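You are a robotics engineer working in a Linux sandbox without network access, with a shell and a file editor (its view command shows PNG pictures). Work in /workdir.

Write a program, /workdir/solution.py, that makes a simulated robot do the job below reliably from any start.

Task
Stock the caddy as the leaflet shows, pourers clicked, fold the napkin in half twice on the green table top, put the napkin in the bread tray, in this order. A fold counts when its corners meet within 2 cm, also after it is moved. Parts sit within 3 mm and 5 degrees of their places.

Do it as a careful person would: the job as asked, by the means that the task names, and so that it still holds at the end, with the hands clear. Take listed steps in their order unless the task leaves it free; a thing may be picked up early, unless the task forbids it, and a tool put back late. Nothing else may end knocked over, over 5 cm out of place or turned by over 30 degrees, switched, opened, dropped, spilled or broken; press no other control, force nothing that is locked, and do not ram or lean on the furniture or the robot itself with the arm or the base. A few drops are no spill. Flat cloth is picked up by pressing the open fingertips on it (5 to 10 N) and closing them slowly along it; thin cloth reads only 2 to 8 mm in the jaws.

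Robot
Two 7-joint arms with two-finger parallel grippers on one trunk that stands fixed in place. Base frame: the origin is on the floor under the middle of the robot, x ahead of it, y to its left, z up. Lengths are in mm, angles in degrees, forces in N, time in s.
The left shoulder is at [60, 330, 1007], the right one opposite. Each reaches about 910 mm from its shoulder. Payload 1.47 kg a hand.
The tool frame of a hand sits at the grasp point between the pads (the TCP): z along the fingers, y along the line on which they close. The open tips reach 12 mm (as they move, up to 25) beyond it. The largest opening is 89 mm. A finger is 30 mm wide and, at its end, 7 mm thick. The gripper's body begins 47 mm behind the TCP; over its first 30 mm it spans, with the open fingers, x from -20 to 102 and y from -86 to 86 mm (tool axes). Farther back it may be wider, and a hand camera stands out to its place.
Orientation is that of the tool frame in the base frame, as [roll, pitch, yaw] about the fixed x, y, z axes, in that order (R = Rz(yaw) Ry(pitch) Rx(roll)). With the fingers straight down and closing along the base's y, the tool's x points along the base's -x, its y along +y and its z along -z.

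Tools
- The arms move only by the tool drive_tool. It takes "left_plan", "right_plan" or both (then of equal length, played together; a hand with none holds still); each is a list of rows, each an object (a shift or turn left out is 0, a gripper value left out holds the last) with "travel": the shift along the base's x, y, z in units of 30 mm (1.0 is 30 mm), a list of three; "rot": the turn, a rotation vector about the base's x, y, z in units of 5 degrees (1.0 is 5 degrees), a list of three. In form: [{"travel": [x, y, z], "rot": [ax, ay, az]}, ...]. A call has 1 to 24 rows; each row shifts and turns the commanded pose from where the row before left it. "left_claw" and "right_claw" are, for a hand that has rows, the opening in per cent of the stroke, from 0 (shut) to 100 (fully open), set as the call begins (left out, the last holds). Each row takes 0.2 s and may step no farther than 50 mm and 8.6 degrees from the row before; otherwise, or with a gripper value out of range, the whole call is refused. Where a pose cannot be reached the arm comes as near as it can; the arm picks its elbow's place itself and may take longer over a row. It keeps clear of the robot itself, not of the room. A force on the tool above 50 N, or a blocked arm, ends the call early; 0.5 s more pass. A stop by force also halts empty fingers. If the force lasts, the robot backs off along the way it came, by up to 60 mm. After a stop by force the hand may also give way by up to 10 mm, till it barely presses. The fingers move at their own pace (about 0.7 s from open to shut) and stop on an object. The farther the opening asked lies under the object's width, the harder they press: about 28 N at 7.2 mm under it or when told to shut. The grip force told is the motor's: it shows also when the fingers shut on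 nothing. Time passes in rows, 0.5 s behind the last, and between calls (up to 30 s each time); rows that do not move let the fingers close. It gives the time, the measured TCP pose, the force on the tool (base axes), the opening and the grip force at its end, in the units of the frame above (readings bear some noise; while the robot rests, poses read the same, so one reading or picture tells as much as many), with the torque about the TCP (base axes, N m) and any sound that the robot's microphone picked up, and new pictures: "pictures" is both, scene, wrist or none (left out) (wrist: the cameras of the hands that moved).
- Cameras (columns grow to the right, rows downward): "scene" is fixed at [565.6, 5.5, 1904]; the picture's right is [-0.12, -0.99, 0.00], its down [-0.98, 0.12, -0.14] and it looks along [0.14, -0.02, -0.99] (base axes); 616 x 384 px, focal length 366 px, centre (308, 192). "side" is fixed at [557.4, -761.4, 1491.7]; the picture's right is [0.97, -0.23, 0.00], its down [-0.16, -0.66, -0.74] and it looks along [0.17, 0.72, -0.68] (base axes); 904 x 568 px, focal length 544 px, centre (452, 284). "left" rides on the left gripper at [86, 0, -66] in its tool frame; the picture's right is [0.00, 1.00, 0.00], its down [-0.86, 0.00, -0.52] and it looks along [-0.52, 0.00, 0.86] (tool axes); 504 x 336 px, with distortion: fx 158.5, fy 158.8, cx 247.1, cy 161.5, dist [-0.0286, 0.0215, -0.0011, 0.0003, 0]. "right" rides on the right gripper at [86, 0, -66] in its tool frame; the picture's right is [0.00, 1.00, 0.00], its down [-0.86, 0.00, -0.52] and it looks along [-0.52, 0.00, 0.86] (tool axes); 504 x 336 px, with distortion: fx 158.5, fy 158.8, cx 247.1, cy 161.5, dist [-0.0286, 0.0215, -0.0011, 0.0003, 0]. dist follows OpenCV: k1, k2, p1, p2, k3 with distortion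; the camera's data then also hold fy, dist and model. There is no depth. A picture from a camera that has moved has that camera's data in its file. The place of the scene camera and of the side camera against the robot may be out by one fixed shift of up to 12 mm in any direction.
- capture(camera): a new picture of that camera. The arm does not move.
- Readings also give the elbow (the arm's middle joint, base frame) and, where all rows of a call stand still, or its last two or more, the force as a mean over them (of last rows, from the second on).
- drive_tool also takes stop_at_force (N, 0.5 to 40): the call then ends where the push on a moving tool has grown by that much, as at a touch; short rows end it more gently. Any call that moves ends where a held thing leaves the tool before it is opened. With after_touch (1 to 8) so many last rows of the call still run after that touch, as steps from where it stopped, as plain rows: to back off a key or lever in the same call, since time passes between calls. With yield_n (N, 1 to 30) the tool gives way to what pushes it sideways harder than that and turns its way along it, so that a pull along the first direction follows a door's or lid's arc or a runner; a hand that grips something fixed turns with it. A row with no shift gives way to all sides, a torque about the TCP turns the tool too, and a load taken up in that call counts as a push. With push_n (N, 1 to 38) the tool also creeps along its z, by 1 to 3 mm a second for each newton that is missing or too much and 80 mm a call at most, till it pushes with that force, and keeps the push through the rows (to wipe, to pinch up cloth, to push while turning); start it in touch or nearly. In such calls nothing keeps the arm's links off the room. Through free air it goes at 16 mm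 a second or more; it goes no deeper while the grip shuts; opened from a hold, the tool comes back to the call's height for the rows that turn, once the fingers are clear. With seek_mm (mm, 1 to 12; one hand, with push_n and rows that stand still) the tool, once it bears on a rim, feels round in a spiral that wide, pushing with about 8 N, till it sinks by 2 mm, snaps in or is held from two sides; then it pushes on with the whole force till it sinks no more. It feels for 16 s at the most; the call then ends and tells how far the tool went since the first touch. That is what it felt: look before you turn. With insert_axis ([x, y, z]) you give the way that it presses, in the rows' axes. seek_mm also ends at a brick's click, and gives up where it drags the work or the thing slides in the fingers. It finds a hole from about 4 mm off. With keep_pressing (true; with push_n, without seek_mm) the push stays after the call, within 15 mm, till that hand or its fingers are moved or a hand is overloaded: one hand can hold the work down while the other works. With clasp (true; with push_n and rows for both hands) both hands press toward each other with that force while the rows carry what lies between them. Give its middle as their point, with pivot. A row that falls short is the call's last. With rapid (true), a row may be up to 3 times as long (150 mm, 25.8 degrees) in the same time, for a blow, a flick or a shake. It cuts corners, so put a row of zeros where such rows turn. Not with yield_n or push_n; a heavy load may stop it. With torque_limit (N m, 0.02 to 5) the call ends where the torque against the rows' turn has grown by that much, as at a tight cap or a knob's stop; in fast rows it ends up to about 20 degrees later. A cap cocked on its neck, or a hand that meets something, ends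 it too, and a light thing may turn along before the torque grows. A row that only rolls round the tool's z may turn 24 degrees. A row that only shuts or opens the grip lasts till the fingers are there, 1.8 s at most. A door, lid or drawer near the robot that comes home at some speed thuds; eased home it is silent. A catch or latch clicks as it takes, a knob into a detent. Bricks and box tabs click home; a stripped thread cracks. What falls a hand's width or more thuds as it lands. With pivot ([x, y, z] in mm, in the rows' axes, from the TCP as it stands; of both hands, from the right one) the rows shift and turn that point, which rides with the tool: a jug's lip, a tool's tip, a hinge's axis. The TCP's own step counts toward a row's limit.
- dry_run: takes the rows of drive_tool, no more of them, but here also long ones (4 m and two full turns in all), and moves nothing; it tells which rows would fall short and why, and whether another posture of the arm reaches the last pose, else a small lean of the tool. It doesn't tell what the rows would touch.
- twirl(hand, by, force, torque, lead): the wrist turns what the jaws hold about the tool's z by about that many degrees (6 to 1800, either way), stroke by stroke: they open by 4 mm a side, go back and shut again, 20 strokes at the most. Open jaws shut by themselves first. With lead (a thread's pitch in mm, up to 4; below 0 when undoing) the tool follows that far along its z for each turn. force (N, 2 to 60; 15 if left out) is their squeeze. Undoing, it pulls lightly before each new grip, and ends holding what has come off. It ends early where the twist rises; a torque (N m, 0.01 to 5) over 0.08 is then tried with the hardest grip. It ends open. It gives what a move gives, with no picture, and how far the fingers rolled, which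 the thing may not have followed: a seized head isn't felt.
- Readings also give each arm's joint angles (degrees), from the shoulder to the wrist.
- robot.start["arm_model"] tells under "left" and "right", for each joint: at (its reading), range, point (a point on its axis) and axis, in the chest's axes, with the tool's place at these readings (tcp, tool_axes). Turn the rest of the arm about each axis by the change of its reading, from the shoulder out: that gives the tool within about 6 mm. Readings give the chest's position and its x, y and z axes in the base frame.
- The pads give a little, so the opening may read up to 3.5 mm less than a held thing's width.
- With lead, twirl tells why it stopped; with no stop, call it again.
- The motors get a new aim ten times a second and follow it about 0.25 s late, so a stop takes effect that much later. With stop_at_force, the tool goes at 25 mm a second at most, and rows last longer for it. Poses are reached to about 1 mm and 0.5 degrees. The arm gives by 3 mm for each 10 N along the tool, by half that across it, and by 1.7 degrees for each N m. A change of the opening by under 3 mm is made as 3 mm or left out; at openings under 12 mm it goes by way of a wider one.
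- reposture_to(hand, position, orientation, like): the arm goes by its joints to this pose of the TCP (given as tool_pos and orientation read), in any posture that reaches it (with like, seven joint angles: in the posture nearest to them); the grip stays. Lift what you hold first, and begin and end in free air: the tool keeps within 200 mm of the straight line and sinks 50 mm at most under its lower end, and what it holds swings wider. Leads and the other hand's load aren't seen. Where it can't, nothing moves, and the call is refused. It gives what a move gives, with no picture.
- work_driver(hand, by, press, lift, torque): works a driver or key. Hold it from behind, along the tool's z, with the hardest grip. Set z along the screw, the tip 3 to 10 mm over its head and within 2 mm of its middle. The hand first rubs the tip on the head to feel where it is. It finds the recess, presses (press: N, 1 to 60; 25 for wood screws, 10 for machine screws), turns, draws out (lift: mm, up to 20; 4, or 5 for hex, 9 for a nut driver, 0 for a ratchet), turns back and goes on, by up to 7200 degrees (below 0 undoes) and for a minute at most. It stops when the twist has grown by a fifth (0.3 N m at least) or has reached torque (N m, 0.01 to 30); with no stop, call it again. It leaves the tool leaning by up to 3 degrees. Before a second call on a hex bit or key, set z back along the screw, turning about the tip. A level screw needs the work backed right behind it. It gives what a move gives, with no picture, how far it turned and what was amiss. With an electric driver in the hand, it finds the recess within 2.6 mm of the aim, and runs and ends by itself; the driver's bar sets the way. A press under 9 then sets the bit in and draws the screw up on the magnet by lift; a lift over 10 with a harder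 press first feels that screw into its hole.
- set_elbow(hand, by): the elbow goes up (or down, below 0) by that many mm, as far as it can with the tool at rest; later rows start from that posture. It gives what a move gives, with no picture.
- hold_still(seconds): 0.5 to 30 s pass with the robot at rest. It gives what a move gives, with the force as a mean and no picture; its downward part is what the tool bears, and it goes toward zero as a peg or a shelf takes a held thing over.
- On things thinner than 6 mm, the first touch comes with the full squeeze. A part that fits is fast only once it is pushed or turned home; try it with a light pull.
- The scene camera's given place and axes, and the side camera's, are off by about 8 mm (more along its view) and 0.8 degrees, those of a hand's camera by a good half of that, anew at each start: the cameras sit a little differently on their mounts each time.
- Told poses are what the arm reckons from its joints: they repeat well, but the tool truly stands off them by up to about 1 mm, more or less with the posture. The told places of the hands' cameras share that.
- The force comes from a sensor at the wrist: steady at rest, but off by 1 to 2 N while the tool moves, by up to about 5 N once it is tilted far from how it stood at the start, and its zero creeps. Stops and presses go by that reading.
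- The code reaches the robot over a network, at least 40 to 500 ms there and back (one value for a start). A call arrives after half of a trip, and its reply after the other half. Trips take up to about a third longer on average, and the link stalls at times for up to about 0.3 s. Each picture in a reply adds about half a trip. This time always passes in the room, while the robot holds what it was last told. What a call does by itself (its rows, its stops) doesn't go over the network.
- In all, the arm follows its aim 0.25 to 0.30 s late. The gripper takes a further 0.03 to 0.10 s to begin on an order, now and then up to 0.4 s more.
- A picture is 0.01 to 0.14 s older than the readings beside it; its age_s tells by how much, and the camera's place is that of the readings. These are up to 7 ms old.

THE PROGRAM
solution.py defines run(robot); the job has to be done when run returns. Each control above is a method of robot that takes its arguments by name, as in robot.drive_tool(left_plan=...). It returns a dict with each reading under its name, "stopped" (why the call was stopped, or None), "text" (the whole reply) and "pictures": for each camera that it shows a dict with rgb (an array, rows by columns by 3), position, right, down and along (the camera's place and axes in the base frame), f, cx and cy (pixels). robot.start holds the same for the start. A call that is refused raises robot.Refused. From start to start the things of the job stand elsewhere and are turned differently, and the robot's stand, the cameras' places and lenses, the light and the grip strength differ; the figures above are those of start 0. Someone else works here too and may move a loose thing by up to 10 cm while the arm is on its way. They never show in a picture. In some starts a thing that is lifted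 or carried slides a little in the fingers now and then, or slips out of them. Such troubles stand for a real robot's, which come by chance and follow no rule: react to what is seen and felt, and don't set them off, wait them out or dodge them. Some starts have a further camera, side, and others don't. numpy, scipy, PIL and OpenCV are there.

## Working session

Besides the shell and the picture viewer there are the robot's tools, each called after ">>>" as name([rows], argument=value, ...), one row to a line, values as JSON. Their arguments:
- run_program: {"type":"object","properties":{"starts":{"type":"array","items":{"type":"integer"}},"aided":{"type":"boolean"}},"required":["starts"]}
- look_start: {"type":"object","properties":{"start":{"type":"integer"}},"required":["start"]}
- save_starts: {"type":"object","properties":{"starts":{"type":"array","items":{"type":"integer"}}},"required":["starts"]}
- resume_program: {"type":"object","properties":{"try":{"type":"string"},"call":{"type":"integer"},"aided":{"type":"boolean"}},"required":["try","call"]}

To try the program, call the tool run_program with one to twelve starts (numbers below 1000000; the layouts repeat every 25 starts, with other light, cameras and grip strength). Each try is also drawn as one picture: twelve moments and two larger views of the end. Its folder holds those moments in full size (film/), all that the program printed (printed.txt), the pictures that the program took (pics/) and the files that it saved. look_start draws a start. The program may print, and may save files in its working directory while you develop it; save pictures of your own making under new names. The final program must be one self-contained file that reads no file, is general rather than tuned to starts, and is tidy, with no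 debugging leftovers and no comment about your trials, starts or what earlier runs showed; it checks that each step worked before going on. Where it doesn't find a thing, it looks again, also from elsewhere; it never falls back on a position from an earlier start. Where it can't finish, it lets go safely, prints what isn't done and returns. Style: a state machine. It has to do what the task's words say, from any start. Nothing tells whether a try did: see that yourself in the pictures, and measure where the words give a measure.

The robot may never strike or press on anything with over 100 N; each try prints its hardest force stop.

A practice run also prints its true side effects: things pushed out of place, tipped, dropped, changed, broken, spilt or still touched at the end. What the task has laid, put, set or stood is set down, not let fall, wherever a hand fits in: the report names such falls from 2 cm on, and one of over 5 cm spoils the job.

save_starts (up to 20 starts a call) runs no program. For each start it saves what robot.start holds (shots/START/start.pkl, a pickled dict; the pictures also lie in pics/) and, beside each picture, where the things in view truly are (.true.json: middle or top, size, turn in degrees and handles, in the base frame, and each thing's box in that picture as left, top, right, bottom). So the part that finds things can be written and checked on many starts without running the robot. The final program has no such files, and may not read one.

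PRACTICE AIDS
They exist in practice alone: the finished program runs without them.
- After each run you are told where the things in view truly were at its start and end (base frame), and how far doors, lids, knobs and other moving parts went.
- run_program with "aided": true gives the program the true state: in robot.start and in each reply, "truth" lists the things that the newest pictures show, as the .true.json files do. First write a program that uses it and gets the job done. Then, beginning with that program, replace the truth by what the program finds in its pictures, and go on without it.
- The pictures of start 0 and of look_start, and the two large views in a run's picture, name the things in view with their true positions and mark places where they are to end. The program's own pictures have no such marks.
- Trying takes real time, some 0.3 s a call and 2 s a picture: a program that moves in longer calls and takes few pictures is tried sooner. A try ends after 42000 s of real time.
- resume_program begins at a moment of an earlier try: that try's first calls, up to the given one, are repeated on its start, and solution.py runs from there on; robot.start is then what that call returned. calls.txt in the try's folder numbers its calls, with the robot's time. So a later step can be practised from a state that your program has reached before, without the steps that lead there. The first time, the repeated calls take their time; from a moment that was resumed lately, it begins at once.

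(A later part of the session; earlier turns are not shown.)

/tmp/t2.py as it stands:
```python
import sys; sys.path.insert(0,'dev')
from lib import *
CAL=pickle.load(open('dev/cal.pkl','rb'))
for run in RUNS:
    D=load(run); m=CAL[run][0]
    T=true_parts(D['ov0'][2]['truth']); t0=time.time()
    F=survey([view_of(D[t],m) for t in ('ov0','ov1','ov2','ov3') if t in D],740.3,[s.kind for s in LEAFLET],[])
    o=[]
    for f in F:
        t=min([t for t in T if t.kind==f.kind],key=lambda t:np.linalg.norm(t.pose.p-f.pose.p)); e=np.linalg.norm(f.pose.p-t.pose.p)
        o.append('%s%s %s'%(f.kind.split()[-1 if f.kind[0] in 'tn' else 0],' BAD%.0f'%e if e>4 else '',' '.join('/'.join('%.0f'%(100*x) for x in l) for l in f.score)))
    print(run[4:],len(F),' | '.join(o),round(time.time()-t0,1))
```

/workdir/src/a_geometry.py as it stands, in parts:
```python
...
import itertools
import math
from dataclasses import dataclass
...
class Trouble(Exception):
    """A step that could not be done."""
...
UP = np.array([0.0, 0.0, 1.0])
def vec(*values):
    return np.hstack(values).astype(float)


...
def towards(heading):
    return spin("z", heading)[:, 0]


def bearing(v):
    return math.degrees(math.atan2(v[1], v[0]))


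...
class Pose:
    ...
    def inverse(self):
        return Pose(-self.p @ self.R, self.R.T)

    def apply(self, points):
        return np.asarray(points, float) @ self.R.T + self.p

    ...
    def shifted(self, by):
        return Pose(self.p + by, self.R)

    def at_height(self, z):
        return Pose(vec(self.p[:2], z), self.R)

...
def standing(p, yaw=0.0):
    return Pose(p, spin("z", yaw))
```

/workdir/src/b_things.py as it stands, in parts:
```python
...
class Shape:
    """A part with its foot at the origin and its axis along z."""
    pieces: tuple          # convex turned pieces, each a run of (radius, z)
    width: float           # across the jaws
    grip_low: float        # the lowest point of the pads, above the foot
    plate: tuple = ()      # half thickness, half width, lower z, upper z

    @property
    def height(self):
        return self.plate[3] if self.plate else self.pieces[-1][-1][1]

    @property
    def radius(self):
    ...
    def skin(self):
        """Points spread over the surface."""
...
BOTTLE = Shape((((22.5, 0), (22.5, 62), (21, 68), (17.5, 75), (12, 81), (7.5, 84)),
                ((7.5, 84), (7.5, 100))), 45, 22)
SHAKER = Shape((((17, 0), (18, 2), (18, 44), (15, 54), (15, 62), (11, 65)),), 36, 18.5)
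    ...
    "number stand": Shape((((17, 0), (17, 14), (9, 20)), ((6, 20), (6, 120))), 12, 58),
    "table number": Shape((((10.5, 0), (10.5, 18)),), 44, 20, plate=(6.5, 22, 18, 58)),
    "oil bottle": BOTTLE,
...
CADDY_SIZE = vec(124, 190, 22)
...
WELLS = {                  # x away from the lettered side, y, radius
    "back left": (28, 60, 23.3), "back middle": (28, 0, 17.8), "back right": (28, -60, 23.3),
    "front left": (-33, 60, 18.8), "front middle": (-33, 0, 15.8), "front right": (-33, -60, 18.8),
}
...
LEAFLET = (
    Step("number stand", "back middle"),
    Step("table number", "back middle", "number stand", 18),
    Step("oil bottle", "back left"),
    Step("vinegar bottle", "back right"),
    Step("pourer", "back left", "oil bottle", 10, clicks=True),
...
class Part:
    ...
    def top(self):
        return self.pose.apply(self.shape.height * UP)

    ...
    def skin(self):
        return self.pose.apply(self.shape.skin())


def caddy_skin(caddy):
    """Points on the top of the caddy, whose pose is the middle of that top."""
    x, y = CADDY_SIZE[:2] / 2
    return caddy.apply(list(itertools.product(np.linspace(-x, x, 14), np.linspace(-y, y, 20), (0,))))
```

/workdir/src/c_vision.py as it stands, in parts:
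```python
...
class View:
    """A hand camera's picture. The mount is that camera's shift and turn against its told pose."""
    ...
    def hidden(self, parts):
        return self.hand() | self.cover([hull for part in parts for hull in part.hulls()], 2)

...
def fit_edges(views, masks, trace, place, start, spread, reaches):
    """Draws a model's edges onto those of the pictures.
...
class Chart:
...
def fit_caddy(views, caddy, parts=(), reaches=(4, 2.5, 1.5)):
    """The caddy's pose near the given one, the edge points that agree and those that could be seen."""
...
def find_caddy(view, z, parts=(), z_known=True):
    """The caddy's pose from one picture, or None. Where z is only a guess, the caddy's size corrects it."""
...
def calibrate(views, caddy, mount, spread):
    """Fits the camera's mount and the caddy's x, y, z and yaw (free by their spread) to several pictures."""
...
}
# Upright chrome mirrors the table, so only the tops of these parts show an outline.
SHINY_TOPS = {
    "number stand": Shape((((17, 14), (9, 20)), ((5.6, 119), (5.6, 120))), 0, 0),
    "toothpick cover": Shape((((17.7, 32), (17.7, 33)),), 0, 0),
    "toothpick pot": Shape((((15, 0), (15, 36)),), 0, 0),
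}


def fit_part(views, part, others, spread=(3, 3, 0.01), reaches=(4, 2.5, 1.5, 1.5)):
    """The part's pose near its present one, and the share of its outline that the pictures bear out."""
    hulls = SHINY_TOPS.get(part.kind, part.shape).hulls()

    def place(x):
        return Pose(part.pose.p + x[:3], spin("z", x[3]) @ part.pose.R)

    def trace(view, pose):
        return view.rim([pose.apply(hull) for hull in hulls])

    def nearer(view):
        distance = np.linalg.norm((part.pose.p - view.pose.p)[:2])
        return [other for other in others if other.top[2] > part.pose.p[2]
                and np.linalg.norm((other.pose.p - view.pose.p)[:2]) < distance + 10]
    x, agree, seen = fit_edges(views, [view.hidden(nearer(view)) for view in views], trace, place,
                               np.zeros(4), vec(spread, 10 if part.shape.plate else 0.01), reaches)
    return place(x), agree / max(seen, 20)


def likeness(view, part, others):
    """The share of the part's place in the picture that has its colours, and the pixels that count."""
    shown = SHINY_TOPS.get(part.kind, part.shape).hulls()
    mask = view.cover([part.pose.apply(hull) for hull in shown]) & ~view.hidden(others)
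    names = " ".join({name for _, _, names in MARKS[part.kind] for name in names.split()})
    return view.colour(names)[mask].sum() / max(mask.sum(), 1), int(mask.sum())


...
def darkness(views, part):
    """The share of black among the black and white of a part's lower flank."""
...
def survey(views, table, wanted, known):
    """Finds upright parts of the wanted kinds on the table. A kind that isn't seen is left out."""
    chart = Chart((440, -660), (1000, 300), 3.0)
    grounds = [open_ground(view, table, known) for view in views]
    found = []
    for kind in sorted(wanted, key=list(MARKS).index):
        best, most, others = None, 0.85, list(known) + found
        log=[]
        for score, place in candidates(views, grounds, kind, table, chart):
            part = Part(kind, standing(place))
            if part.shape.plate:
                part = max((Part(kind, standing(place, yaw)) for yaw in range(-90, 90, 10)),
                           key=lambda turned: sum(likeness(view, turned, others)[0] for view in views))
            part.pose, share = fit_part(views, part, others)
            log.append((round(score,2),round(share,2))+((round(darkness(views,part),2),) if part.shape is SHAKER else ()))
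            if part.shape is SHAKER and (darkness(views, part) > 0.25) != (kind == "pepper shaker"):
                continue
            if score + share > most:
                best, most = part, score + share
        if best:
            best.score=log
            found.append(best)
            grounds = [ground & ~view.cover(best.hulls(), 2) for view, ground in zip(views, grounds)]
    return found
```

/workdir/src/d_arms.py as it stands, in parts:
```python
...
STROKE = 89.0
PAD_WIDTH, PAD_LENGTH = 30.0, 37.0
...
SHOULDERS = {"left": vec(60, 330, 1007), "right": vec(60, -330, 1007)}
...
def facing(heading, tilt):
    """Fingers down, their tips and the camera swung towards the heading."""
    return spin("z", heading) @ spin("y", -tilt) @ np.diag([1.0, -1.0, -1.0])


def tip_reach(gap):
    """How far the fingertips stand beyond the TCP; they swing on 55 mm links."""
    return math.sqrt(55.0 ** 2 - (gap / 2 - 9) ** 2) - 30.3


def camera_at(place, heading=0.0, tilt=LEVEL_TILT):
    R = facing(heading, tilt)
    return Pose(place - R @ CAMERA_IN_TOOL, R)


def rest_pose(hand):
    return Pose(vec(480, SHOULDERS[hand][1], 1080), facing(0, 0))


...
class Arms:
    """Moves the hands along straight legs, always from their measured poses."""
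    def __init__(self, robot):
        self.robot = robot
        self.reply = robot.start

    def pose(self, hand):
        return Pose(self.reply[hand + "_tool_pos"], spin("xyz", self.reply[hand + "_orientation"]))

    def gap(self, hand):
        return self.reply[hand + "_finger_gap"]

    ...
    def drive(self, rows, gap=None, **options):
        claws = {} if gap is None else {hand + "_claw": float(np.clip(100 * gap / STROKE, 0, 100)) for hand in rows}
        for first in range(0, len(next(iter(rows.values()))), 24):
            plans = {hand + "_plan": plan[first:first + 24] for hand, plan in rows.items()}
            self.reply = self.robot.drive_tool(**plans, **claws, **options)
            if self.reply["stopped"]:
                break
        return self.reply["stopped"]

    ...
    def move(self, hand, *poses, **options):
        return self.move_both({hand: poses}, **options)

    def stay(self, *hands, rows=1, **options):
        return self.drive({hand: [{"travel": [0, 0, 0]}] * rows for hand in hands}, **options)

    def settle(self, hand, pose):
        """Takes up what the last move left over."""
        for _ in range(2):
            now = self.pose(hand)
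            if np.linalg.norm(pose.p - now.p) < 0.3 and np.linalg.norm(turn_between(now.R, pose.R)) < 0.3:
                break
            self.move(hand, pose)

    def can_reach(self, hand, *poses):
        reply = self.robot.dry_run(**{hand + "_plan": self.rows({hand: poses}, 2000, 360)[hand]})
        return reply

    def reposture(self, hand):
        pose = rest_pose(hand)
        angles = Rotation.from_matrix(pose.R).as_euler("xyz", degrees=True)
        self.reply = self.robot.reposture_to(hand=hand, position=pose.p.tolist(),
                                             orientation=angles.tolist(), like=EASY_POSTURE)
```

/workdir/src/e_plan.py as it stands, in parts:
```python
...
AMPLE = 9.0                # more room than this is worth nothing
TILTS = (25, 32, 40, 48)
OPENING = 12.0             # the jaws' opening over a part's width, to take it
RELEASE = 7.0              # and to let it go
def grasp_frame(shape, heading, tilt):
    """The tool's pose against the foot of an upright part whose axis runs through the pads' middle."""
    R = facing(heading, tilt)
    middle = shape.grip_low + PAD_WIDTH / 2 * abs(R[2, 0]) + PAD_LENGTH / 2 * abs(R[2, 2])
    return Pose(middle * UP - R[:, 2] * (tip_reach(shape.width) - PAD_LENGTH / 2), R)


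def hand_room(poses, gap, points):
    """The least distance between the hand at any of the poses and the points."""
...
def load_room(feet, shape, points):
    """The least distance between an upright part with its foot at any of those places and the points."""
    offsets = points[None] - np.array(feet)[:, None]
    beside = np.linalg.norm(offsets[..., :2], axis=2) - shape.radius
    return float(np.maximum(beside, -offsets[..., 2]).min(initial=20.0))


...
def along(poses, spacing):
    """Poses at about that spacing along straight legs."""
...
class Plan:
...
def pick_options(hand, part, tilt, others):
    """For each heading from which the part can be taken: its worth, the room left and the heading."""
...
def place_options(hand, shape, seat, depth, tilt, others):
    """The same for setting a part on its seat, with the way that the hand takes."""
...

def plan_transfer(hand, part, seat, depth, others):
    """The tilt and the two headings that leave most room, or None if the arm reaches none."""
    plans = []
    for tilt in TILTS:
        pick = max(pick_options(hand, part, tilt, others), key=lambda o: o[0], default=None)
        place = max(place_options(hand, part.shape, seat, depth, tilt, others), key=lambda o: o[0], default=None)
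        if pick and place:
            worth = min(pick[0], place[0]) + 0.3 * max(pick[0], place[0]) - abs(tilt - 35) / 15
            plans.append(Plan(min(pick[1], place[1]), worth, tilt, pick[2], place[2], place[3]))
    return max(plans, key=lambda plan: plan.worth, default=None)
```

View /workdir/view/a.png

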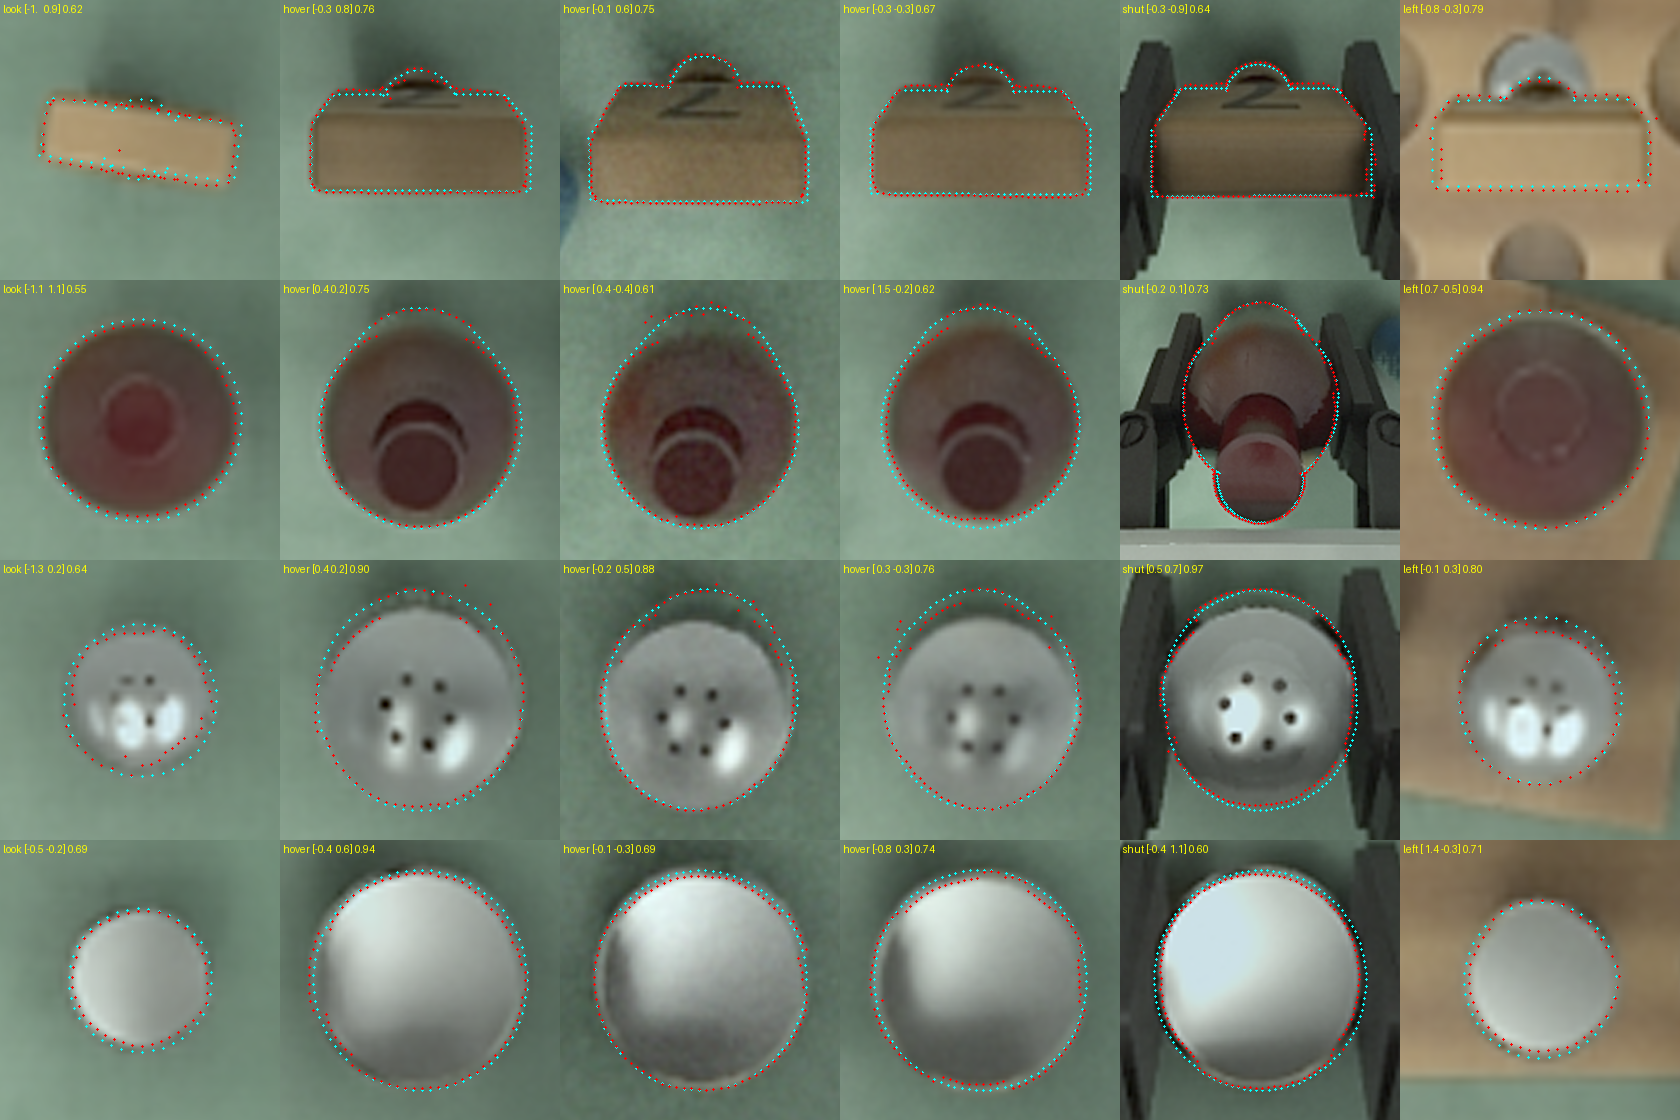

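```bash
cd /workdir; python3 - <<'E'
s=open('src/c_vision.py').read()
s=s.replace('''# Upright chrome mirrors the table, so only the tops of these parts show an outline.
SHINY_TOPS = {
    "number stand": Shape((((17, 14), (9, 20)), ((5.6, 119), (5.6, 120))), 0, 0),
    "toothpick cover": Shape((((17.7, 32), (17.7, 33)),), 0, 0),
    "toothpick pot": Shape((((15, 0), (15, 36)),), 0, 0),
}
''','''# Glossy flanks mirror the table and toothpicks are ragged, so only these pieces show a clean outline.
CLEAN_PIECES = {
    "number stand": Shape((((17, 14), (9, 20)), ((5.6, 119), (5.6, 120)))),
    "toothpick cover": Shape((((17.2, 32), (17.2, 33)),)),
    "toothpick pot": Shape((((15, 0), (15, 36)),)),
    "pepper shaker": Shape((((14.6, 61.5), (11, 65)),)),
    "vinegar bottle": Shape((((20.5, 0), (22, 45), (22, 62), (20.5, 68), (17, 75), (7.5, 84)), BOTTLE.pieces[1])),
}
''').replace('SHINY_TOPS','CLEAN_PIECES')
s=s.replace('''    def nearer(view):
        distance = np.linalg.norm((part.pose.p - view.pose.p)[:2])
        return [other for other in others if other.top[2] > part.pose.p[2]
                and np.linalg.norm((other.pose.p - view.pose.p)[:2]) < distance + 10]
    x, agree, seen = fit_edges(views, [view.hidden(nearer(view)) for view in views], trace, place,
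''','''    x, agree, seen = fit_edges(views, [view.hidden(in_front(view, part, others)) for view in views], trace, place,
''')
s=s.replace('''def fit_part(''','''def in_front(view, part, others):
    """Those of the others that may hide the part."""
    def distance(thing):
        return np.linalg.norm((thing.pose.p - view.pose.p)[:2])
    return [other for other in others if other is not part and other.top[2] > part.pose.p[2] + 30
            and distance(other) < distance(part) + 10 or other.pose.p[2] > part.top[2] - 30 > part.pose.p[2]]


def fit_part(''')
s=s.replace("& ~view.hidden(others)\n","& ~view.hidden(in_front(view, part, others))\n")
s=s.replace("        log=[]\n","").replace("            best.score=log\n","")
s=s.replace("            log.append((round(score,2),round(share,2))+((round(darkness(views,part),2),) if part.shape is SHAKER else ()))\n","")
s=s.replace("None, 0.85, list","None, 1.05, list").replace("score + share > most","score + 1.5 * share > most").replace("part, score + share","part, score + 1.5 * share")
s=s.replace('''    return [other for other in others if other is not part and other.top[2] > part.pose.p[2] + 30
            and distance(other) < distance(part) + 10 or other.pose.p[2] > part.top[2] - 30 > part.pose.p[2]]
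''','''    return [other for other in others if other is not part
            and other.top[2] > part.pose.p[2] + 30 and distance(other) < distance(part) + 10]
''')
open('src/c_vision.py','w').write(s)
s=open('src/b_things.py').read()
s=s.replace("width: float           #","width: float = 0.0     #").replace("grip_low: float        #","grip_low: float = 0.0  #").replace("plate=(6.5, 22, 18, 58)","plate=(6.9, 21.8, 18, 58)")
open('src/b_things.py','w').write(s)
s=open('src/d_arms.py').read()
s=s.replace('''        self.reply = robot.start

''','''        self.reply = robot.start
        self.mounts = {hand: np.zeros(6) for hand in SHOULDERS}
        self.clicked = False

''')
s=s.replace('''            if self.reply["stopped"]:
                break
''','''            self.clicked |= any(sound in str(self.reply.get("heard")) for sound in ("snap", "click"))
            if self.reply["stopped"]:
                break
''')
s=s.replace('''    def stay(self''','''    def shift(self, hand, by, **options):
        return self.move(hand, self.pose(hand).shifted(by), **options)

    def stay(self''')
s=s.replace('''        return reply

''','''        return "fall short" not in reply["text"]

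    def look(self, hand, *poses, **options):
        """A picture from the last of the poses, taken at rest."""
        rows = self.rows({hand: poses}, 45.0, 8.0)[hand]
        if self.drive({hand: rows + [{"travel": [0, 0, 0]}]}, **options):
            self.stay(hand)
        picture = self.robot.capture(camera=hand)["pictures"][hand]
        return View(picture, self.mounts[hand], self.pose(hand), self.gap(hand))

''')
open('src/d_arms.py','w').write(s)
s=open('src/e_plan.py').read()
a=s.index('def plan_transfer')
s=s[:a]+'''def plan_transfer(hand, part, seat, depth, others):
    """The ways to bring the part to its seat, each with its own tilt, the roomiest first."""
    plans = []
    for tilt in TILTS:
        pick = max(pick_options(hand, part, tilt, others), key=lambda o: o[0], default=None)
        place = max(place_options(hand, part.shape, seat, depth, tilt, others), key=lambda o: o[0], default=None)
        if pick and place:
            worth = min(pick[0], place[0]) + 0.3 * max(pick[0], place[0]) - abs(tilt - 35) / 15
            plans.append(Plan(min(pick[1], place[1]), worth, tilt, pick[2], place[2], place[3]))
    return sorted(plans, key=lambda plan: -plan.worth)


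def carry_height(start, end, shape, held, others):
    """The lowest height of the TCP at which hand and part pass safely over everything between two poses."""
    for z in np.arange(max(start.p[2] + 15, end.p[2]), start.p[2] + 300, 12):
        poses = along([start.at_height(z), end.at_height(z)], 15)
        if min(hand_room(poses[1:-1] or poses, shape.width, others),
               load_room([(pose @ held).p for pose in poses], shape, others)) > AMPLE:
            break
    return z


'''
open('src/e_plan.py','w').write(s)
E
cat > src/f_caddy.py <<'E'
# ---------------------------------------------------------------- the caddy's states

TABLE_GUESS = 740.0        # only starts the calibration, which measures the table's height
OVERVIEW = vec(680, -250, 1150)
SURVEY_SPOTS = (((690, -420), (540, -380), (540, -130), (690, -90)),
                ((760, -500), (560, -520), (600, -250), (560, 20), (760, 0)))
LOOK_HEIGHT = 320.0        # of the camera over the table; the hand then clears the stocked caddy
GIVE = 0.3                 # how far the arm gives, in mm for each N
SPLAY = 0.45               # the share of that by which it also creeps outwards under a downward push


class Stocking:
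    """The states that stock the caddy with the right hand. Each returns the next one."""

    hand = "right"

    def __init__(self, arms, afterwards):
        self.arms, self.afterwards = arms, afterwards
        self.steps = list(LEAFLET)
        self.parts = []
        self.tries = Counter()
        self.caddy = self.part = self.plan = self.held = None

    @property
    def step(self):
        return self.steps[0]

    @property
    def table(self):
        return self.caddy.p[2] - CADDY_SIZE[2]

    def attempt(self, what, most):
        """Counts a try at something within the present step."""
        self.tries[what, len(self.steps)] += 1
        if self.tries[what, len(self.steps)] > most:
            raise Trouble(f"could not {what}")

    def others(self):
        return [part for part in self.parts if part is not self.part]

    def obstacles(self):
        return np.vstack([part.skin() for part in self.others()] + [caddy_skin(self.caddy)])

    def seat(self):
        """Where the present step's part is to stand."""
        mouth = self.caddy.apply(vec(WELLS[self.step.well][:2], 0))
        for part in self.parts:
            if part.seated and part.kind == self.step.onto:
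                mouth = vec((mouth[:2] + part.top[:2]) / 2, part.top[2])
        return standing(mouth - self.step.depth * UP, self.caddy.yaw)

    def look_from(self, spot, height=LOOK_HEIGHT, **options):
        """Rises clear of everything and looks straight down on the spot."""
        here, there = self.arms.pose(self.hand), camera_at(vec(spot[:2], self.table + height))
        rise = [here.at_height(there.p[2])] if here.p[2] < there.p[2] - 15 else []
        return self.arms.look(self.hand, *rise, there, **options)

    def follow_caddy(self, view, parts):
        """Keeps the caddy's pose, and that of the parts in it, up to date."""
        caddy, agree, seen = fit_caddy([view], self.caddy, parts)
        if seen > 60 and agree < 0.7 * seen:
            caddy = find_caddy(view, self.caddy.p[2], parts)
        elif agree < 60:
            caddy = None
        if caddy:
            for part in self.parts:
                if part.seated:
                    part.pose = caddy @ self.caddy.inverse() @ part.pose
            self.caddy = caddy

    def unmoved(self, view):
        """Whether each loose part that the view should show is still there."""
        for part in self.parts:
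            share, pixels = likeness(view, part, self.parts)
            if not part.seated and pixels > 40 and share < 0.3:
                print(f"The {part.kind} is not where it was.")
                return False
        return True

    def calibrate_right(self):
        arms = self.arms
        self.attempt("find the caddy", 3)
        aside = (self.tries.total() - 1) * vec(-40, 110, 0)
        views = [arms.look(self.hand, camera_at(OVERVIEW + aside), gap=STROKE)]
        caddy = find_caddy(views[0], TABLE_GUESS + CADDY_SIZE[2], z_known=False)
        if caddy is None:
            return self.calibrate_right
        for offset, heading, tilt in (((-10, 0), 0, 31), ((-40, 55), 50, 31), ((-95, 0), 0, 56), ((-40, -65), -50, 31)):
            views.append(arms.look(self.hand, camera_at(caddy.p + vec(offset, 265), heading, tilt)))
        mount, self.caddy, share = calibrate(views, caddy, np.zeros(6), (20, 20, 20, 5))
        if share < 0.8:
            return self.calibrate_right
        arms.mounts[self.hand] = mount
        return self.calibrate_left

    def calibrate_left(self):
        arms = self.arms
        self.attempt("calibrate the left camera", 2)
        arms.move(self.hand, rest_pose(self.hand).shifted(vec(0, -90, 0)))
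        views = [arms.look("left", camera_at(self.caddy.p + vec(offset, 275), heading, tilt), gap=STROKE)
                 for offset, heading, tilt in (((-70, 175), 0, 35), ((-90, 145), -40, 40), ((-110, 95), -80, 35))]
        arms.move("left", rest_pose("left"))
        mount, _, share = calibrate(views, self.caddy, np.zeros(6), (0.3, 0.3, 0.01, 0.05))
        if share < 0.7:
            return self.calibrate_left
        arms.mounts["left"] = mount
        return self.find_parts

    def find_parts(self):
        """Finds all loose parts anew; what is missing is sought again from other places."""
        self.attempt(f"find the {self.step.kind}", 5)
        seated = [part for part in self.parts if part.seated]
        wanted = [step.kind for step in self.steps]
        for spots in SURVEY_SPOTS:
            views = [self.look_from(spot, LOOK_HEIGHT + 25, gap=STROKE) for spot in spots]
            views.append(self.look_from(OVERVIEW, OVERVIEW[2] - self.table))
            self.follow_caddy(views[-1], seated)
            loose = survey(views, self.table, wanted, seated)
            if len(loose) == len(wanted):
                break
        self.parts = seated + loose
        return self.choose if any(part.kind == self.step.kind for part in loose) else self.find_parts

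    def choose(self):
        """Picks the part for this step, makes sure that all is as known, and plans the transfer."""
        choices = [part for part in self.parts if part.kind == self.step.kind and not part.seated]
        if not choices:
            return self.find_parts
        self.attempt(f"bring the {self.step.kind} to its place", 6)
        view = self.look_from(choices[0].pose.p, gap=choices[0].shape.width + OPENING)
        self.follow_caddy(view, self.parts)
        if not self.unmoved(view):
            return self.find_parts
        ways = []
        for self.part in choices:
            ways += [(plan, self.part) for plan in
                     plan_transfer(self.hand, self.part, self.seat(), self.step.depth, self.obstacles())]
        for self.plan, self.part in sorted(ways, key=lambda way: -way[0].worth):
            pick = grasp_frame(self.part.shape, self.plan.pick_heading, self.plan.tilt).shifted(self.part.pose.p)
            place = grasp_frame(self.part.shape, self.plan.place_heading, self.plan.tilt).shifted(self.seat().p)
            if self.plan.room > 1 and self.arms.can_reach(self.hand, pick, place.shifted(self.plan.way_out[-1]), place):
                return self.take
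        raise Trouble(f"there is no room to take the {self.step.kind}")

    def take(self):
        arms, part, shape = self.arms, self.part, self.part.shape

        def grasp():
            heading = part.pose.yaw if shape.plate else self.plan.pick_heading
            return grasp_frame(shape, heading, self.plan.tilt).shifted(part.pose.p), heading

        hover = grasp()[0].shifted(max(shape.height - shape.grip_low + 10, 35) * UP)
        view = arms.look(self.hand, hover.at_height(arms.pose(self.hand).p[2]), hover)
        pose, share = fit_part([view], part, self.parts)
        if share < 0.45 or np.linalg.norm(pose.p - part.pose.p) > 5 or not self.unmoved(view):
            return self.find_parts
        part.pose = pose
        target, heading = grasp()
        stopped = arms.move(self.hand, target.at_height(hover.p[2]), target.shifted(5 * UP), step=20)
        if not stopped and arms.move(self.hand, target, step=5, stop_at_force=5):
            arms.shift(self.hand, 0.7 * UP)
        if arms.pose(self.hand).p[2] < target.p[2] + 4:
            arms.stay(self.hand, gap=0)
        if abs(arms.gap(self.hand) - shape.width + 1) > 3:
            arms.stay(self.hand, gap=shape.width + OPENING)
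            return self.find_parts
        self.held = arms.pose(self.hand).inverse() @ standing(part.pose.p, heading)
        self.held.p[1] = 0.0
        self.first_look = arms.look(self.hand)
        return self.carry

    def holding(self):
        return self.arms.gap(self.hand) > self.part.shape.width - 4

    def seated_tool(self):
        """The tool's pose at which the held part stands on its seat."""
        seat = self.seat()
        return standing(seat.p, seat.yaw if self.part.shape.plate else self.plan.place_heading) @ self.held.inverse()

    def carry(self):
        arms = self.arms
        start, end = arms.pose(self.hand), self.seated_tool().shifted(self.plan.way_out[1])
        z = carry_height(start, end, self.part.shape, self.held, self.obstacles())
        for poses, step in (([start.shifted(24 * UP)], 8), ([start.at_height(z), end.at_height(z), end], 35)):
            if arms.move(self.hand, *poses, step=step) or not self.holding():
                return self.lost
        return self.aim

    def aim(self):
        """Looks at the caddy and at the part in the jaws, and brings the part just over its seat."""
        arms = self.arms
        self.attempt(f"seat the {self.step.kind}", 5)
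        view = arms.look(self.hand, self.seated_tool().shifted(self.plan.way_out[1]))
        if not self.holding():
            return self.lost
        self.part.pose = view.tool @ self.held
        self.follow_caddy(view, self.parts)
        above = self.seated_tool().shifted(self.plan.way_out[0])
        arms.move(self.hand, above, step=20)
        arms.settle(self.hand, above)
        return self.insert if self.holding() else self.lost

    def insert(self):
        arms, goal, depth = self.arms, self.seated_tool(), self.step.depth
        arms.clicked = False

        def short():
            return arms.pose(self.hand).p[2] - goal.p[2]

        for force in (6, 10, 14):
            if short() > (4 if self.step.clicks else 1.5):
                arms.shift(self.hand, -(short() + 2 + force * GIVE) * UP, step=4, stop_at_force=force)
        if short() > depth - 4:
            arms.stay(self.hand, push_n=10, seek_mm=5, insert_axis=[0, 0, -1])
        arms.shift(self.hand, max(0.0, arms.force(self.hand)[2] - 1) * GIVE * UP)
        if not self.holding():
            return self.lost
        if short() > depth - 4:
            arms.move(self.hand, goal.shifted(self.plan.way_out[0]), step=10)
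            return self.aim
        arms.stay(self.hand, gap=self.part.shape.width + RELEASE)
        foot = (arms.pose(self.hand) @ self.held).p
        self.part.pose = standing(vec(foot[:2], self.seat().p[2]), self.caddy.yaw)
        return self.click if self.step.clicks and not arms.clicked else self.check

    def click(self):
        """Presses the pourer home with the fingertips on its cap, on both sides of the spout."""
        arms = self.arms
        R = facing(self.plan.place_heading, self.plan.tilt)
        cap = self.part.pose.p + (self.part.shape.pieces[0][-1][1] + 2) * UP
        on_cap = Pose(cap - R @ vec(-PAD_WIDTH / 2, 0, tip_reach(13)), R)
        arms.move(self.hand, arms.pose(self.hand).at_height(on_cap.p[2] + 6), on_cap.shifted(6 * UP), step=15)
        arms.stay(self.hand, gap=13)
        arms.move(self.hand, on_cap.shifted(-8 * UP), step=3, stop_at_force=4)
        push, pushed = -UP - SPLAY * towards(bearing(cap - SHOULDERS[self.hand])), 0.0
        while not arms.clicked and pushed < 20 and arms.force(self.hand)[2] < 40:
            more = float(np.clip((42 - arms.force(self.hand)[2]) * GIVE, 1, 3))
            arms.shift(self.hand, more * push, step=2)
            pushed += more
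        arms.shift(self.hand, -pushed * push + 5 * UP, step=8)
        arms.stay(self.hand, gap=self.part.shape.width + RELEASE)
        if arms.clicked:
            return self.check
        self.attempt("click the pourer", 2)
        return self.click

    def check(self):
        """Backs off and looks whether the part stands in its place."""
        arms, part, seat = self.arms, self.part, self.seat()
        here, base = arms.pose(self.hand), self.seated_tool()
        way = [Pose(vec(here.p[:2], base.p[2]) + shift, here.R) for shift in self.plan.way_out]
        arms.move(self.hand, *[pose for pose in way if pose.p[2] > here.p[2]], step=25)
        view = self.look_from(seat.p, max(LOOK_HEIGHT - 20, part.top[2] - self.table + 190), gap=STROKE)
        self.follow_caddy(view, self.parts)
        pose, share = fit_part([view], part, self.parts)
        off = np.linalg.norm(pose.p - self.seat().p)
        if share < 0.4 or off > 3 or likeness(view, part, self.parts)[0] < 0.3:
            print(f"The {part.kind} is not in its place.")
            return self.find_parts
        part.pose, part.seated = pose, True
        self.steps.pop(0)
        return self.choose if self.steps else self.afterwards

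    def lost(self):
        print(f"The {self.step.kind} has left the jaws.")
        self.arms.stay(self.hand, gap=self.part.shape.width + OPENING)
        return self.find_parts


E
cat > src/h_run.py <<'E'
# ---------------------------------------------------------------- the job

def run(robot):
    arms = Arms(robot)
    stocking = Stocking(arms, None)
    arms.reposture("left")
    arms.reposture("right")
    state = stocking.calibrate_right
    try:
        while state:
            state = state()
    except (Trouble, robot.Refused) as trouble:
        print("Not done:", trouble)
E
sed -i 's/^import math$/import math\nfrom collections import Counter/' src/a_geometry.py
cat > dev/hook.py <<'E'


# ======== dev hook
import builtins,pickle,traceback,functools,time
_log=open('log.txt','w'); _S={'t':0,'shots':[],'state':'','last':None,'truth':[]}
def log(*a): builtins.print(*[np.round(x,2) if isinstance(x,(np.ndarray,float,np.floating)) else x for x in a],file=_log,flush=True)
def print(*a): log('PRINT',*a); builtins.print(f"{_S['t']:.0f}s",*a)
class Spy:
    def __init__(s,r): s.r=r; s.start=r.start; s.Refused=r.Refused; s.n=0; _S['last']=r.start
    def __getattr__(s,name):
        def call(**k):
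            s.n+=1
            try: r=getattr(s.r,name)(**k)
            except s.r.Refused as e: log('  #%d'%s.n,name,'REFUSED',e); raise
            if name=='capture':
                _S['shots'].append((f"{len(_S['shots'])} {_S['state']}",k['camera'],r,{a:b for a,b in _S['last'].items() if a not in('pictures','truth')})); _S['truth']=r.get('truth') or []
                log('  #%d'%s.n,'shot',len(_S['shots'])-1,k['camera'],*[(t['own_corners']) for t in _S['truth'] if t['name']=='napkin' and 'Fold' in _S['state']])
            elif name=='dry_run':
                if 'short' in r['text']: log('  #%d'%s.n,r['text'][:200])
            else:
                _S['last']=r; _S['t']=r['t']
                for h in ('left','right'):
                    if h+'_plan' in k or k.get('hand')==h:
                        log('  #%d'%s.n,r['t'],h[0],len(k.get(h+'_plan',[])),{a:b for a,b in k.items() if a in('stop_at_force','push_n','seek_mm')} or '',r[h+'_tool_pos'],'F',r[h+'_ft_force'],'gap',r[h+'_finger_gap'],(r['stopped'] or '')[:110],r.get('heard',''),*[l[:150] for l in r['text'].split('\n') if 'short' in l])
            return r
        return call
def _wrap(name,show):
    f=globals()[name]
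    def g(*a,**k):
        r=f(*a,**k)
        try: show(r,*a,**k)
        except Exception: log(traceback.format_exc())
        return r
    globals()[name]=g
def _true(kind,p):
    c=[t for t in _S['truth'] if t['name']==kind and 'centre' in t]
    return min(c,key=lambda t:np.linalg.norm(np.array(t['centre'])-p)) if c else None
def _fp(r,views,part,*a,**k):
    if len(views)==1:
        mid=r[0].apply(part.shape.height/2*UP); t=_true(part.kind,mid)
        log('    fit',part.kind,r[0].p,'moved',r[0].p-part.pose.p,'yaw',r[0].yaw,'share',r[1],*(('err',mid-t['centre'],'tilt',t['tilt'],'yaw',t['yaw']+90) if t else ()))
_wrap('fit_part',_fp)
_wrap('survey',lambda r,*a:log('    survey',*[(p.kind,np.round(p.pose.p[:2]).tolist(),(lambda t:t and round(float(np.linalg.norm(p.pose.p[:2]-t['centre'][:2])),1))(_true(p.kind,p.pose.p))) for p in r]))
_wrap('calibrate',lambda r,*a:log('    calibrate',r[0],r[1].p,r[1].yaw,r[2]))
_wrap('fit_caddy',lambda r,*a:log('    caddy',r[0].p,r[0].yaw,r[1],r[2]))
def _states(cls):
    for n,f in list(vars(cls).items()):
        if callable(f) and f.__code__.co_argcount==1 and n not in('others','obstacles','seat','holding','seated_tool'):
            def mk(f,n):
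                @functools.wraps(f)
                def g(s):
                    old=_S['state']; _S['state']=f'{cls.__name__}.{n}'
                    log(_S['state'],s.step.kind if getattr(s,'steps',None) else '',*((s.plan,) if n=='take' and cls is Stocking else ()))
                    r=f(s)
                    if n=='aim':
                        mid=s.part.pose.apply(s.part.shape.height/2*UP); t=_true(s.part.kind,mid)
                        if t: log('    INHAND',s.part.kind,'true-belief',t['centre']-mid,'tilt',t['tilt'],'lean',s.part.pose.lean)
                    return r
                return g
            setattr(cls,n,mk(f,n))
for _c in ('Stocking','Folding'):
    if _c in globals(): _states(globals()[_c])
_run=run
def run(robot):
    try: _run(Spy(robot))
    except Exception: log(traceback.format_exc()); builtins.print('CRASH',traceback.format_exc()[-400:])
    pickle.dump(_S['shots'],open('explore.pkl','wb'))
E
sed -i "s/('others','obstacles'/('step','table','others','obstacles'/" dev/hook.py
cat > dev/build.sh <<'E'
#!/bin/bash
cd /workdir; cat src/[a-z]_*.py "$@" > solution.py; python3 -m pyflakes solution.py 2>/dev/null; python3 -c "import ast;ast.parse(open('solution.py').read())"; wc -l solution.py
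E
chmod +x dev/build.sh; sed -i 's/,.*for l in f.score)))/,""))/' /tmp/t2.py; python3 /tmp/t2.py | cut -c1-200; python3 /tmp/t3.py; dev/build.sh dev/hook.py; python3 --version
```

```text
ex ey | hover-look x y | qh ql like | caddy dx dy q n | seated ex ey q | dyaw
number stand
  mean [  0.23  -0.22  -0.13  -0.04   0.84   0.72   0.72  -0.06  -0.11   1.   167.17   1.14   0.     0.9    0.  ]
  std  [ 0.24  0.51  0.27  0.15  0.05  0.19  0.04  0.2   0.12  0.01 11.31  0.71  0.4   0.05  0.  ]
table number
  mean [-1.64  0.56  0.4  -0.07  0.91  0.79  0.82 -0.03 -0.15  1.   98.83 -0.23 -0.5   0.88  0.16]
  std  [ 1.08  0.9   0.4   0.29  0.01  0.09  0.02  0.31  0.16  0.01 19.16  0.28  0.27  0.03  0.2 ]
oil bottle
  mean [  0.55   0.39  -0.21  -0.17   0.93   0.97   0.88   0.04  -0.23   1.   165.67   0.52   0.21   0.98   0.  ]
  std  [1.   0.63 0.12 0.12 0.05 0.04 0.01 0.15 0.2  0.   4.68 0.22 0.42 0.02 0.  ]
vinegar bottle
  mean [  0.08  -0.56   0.24  -0.38   0.84   0.73   0.71  -0.02   0.27   0.99 152.     0.73  -0.47   0.96  -0.  ]
  std  [0.82 0.78 0.8  0.49 0.09 0.13 0.01 0.19 0.15 0.01 5.03 0.19 0.23 0.06 0.  ]
pourer
  mean [-0.15 -0.35 -0.03  0.12  0.99  0.99  0.9  -0.11 -0.17  0.99 92.    0.31 -0.15  0.87 -0.  ]
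  std  [ 0.59  1.02  0.2   0.25  0.01  0.03  0.02  0.16  0.18  0.02 11.82  0.49  0.18  0.19  0.  ]
pourer
  mean [  0.14   0.31  -0.2    0.18   0.99   0.99   0.9   -0.05   0.22   1.   106.83  -0.15  -0.02   0.89  -0.  ]
  std  [ 0.38  1.77  0.31  0.38  0.01  0.03  0.03  0.22  0.18  0.   30.3   0.52  0.34  0.07  0.  ]
toothpick pot
  mean [-0.42  0.15 -0.17 -0.06  0.92  1.    0.73  0.37  0.07  1.   74.   -0.25  0.15  1.    0.  ]
  std  [0.26 0.37 0.1  0.11 0.06 0.   0.02 0.2  0.11 0.01 5.92 0.39 0.42 0.   0.  ]
toothpick cover
  mean [-0.42 -0.03 -0.35 -0.03  0.83  1.    0.69  0.46  0.12  1.   48.67  0.48 -0.38  0.95  0.  ]
  std  [1.09 0.58 0.42 0.32 0.06 0.   0.08 0.2  0.19 0.   4.78 0.43 0.24 0.06 0.  ]
salt shaker
  mean [-0.22  0.07  0.22  0.05  0.97  0.98  0.89  0.46  0.01  0.96 73.   -0.43 -0.18  0.99  0.  ]
  std  [0.39 0.44 0.24 0.16 0.03 0.04 0.02 0.08 0.14 0.01 2.58 0.47 0.26 0.02 0.  ]
pepper shaker
  mean [-0.31 -0.48 -1.18  0.08  0.65  0.64  0.95  0.38  0.28  1.   34.17  0.16 -1.49  0.64 -0.  ]
  std  [0.36 0.75 0.74 0.74 0.1  0.1  0.01 0.2  0.12 0.   4.67 0.29 0.53 0.06 0.  ]
1147 solution.py
Python 3.13.15Traceback (most recent call last):
  File "/tmp/t2.py", line 11, in <module>
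    o.append('%s%s %s'%(f.kind.split()[-1 if f.kind[0] in 'tn' else 0],""))
             ~~~~~~~~~^~~~~~~~~~~~~~~~~~~~~~~~~~~~~~~~~~~~~~~~~~~~~~~~~~~~
TypeError: not enough arguments for format string
```

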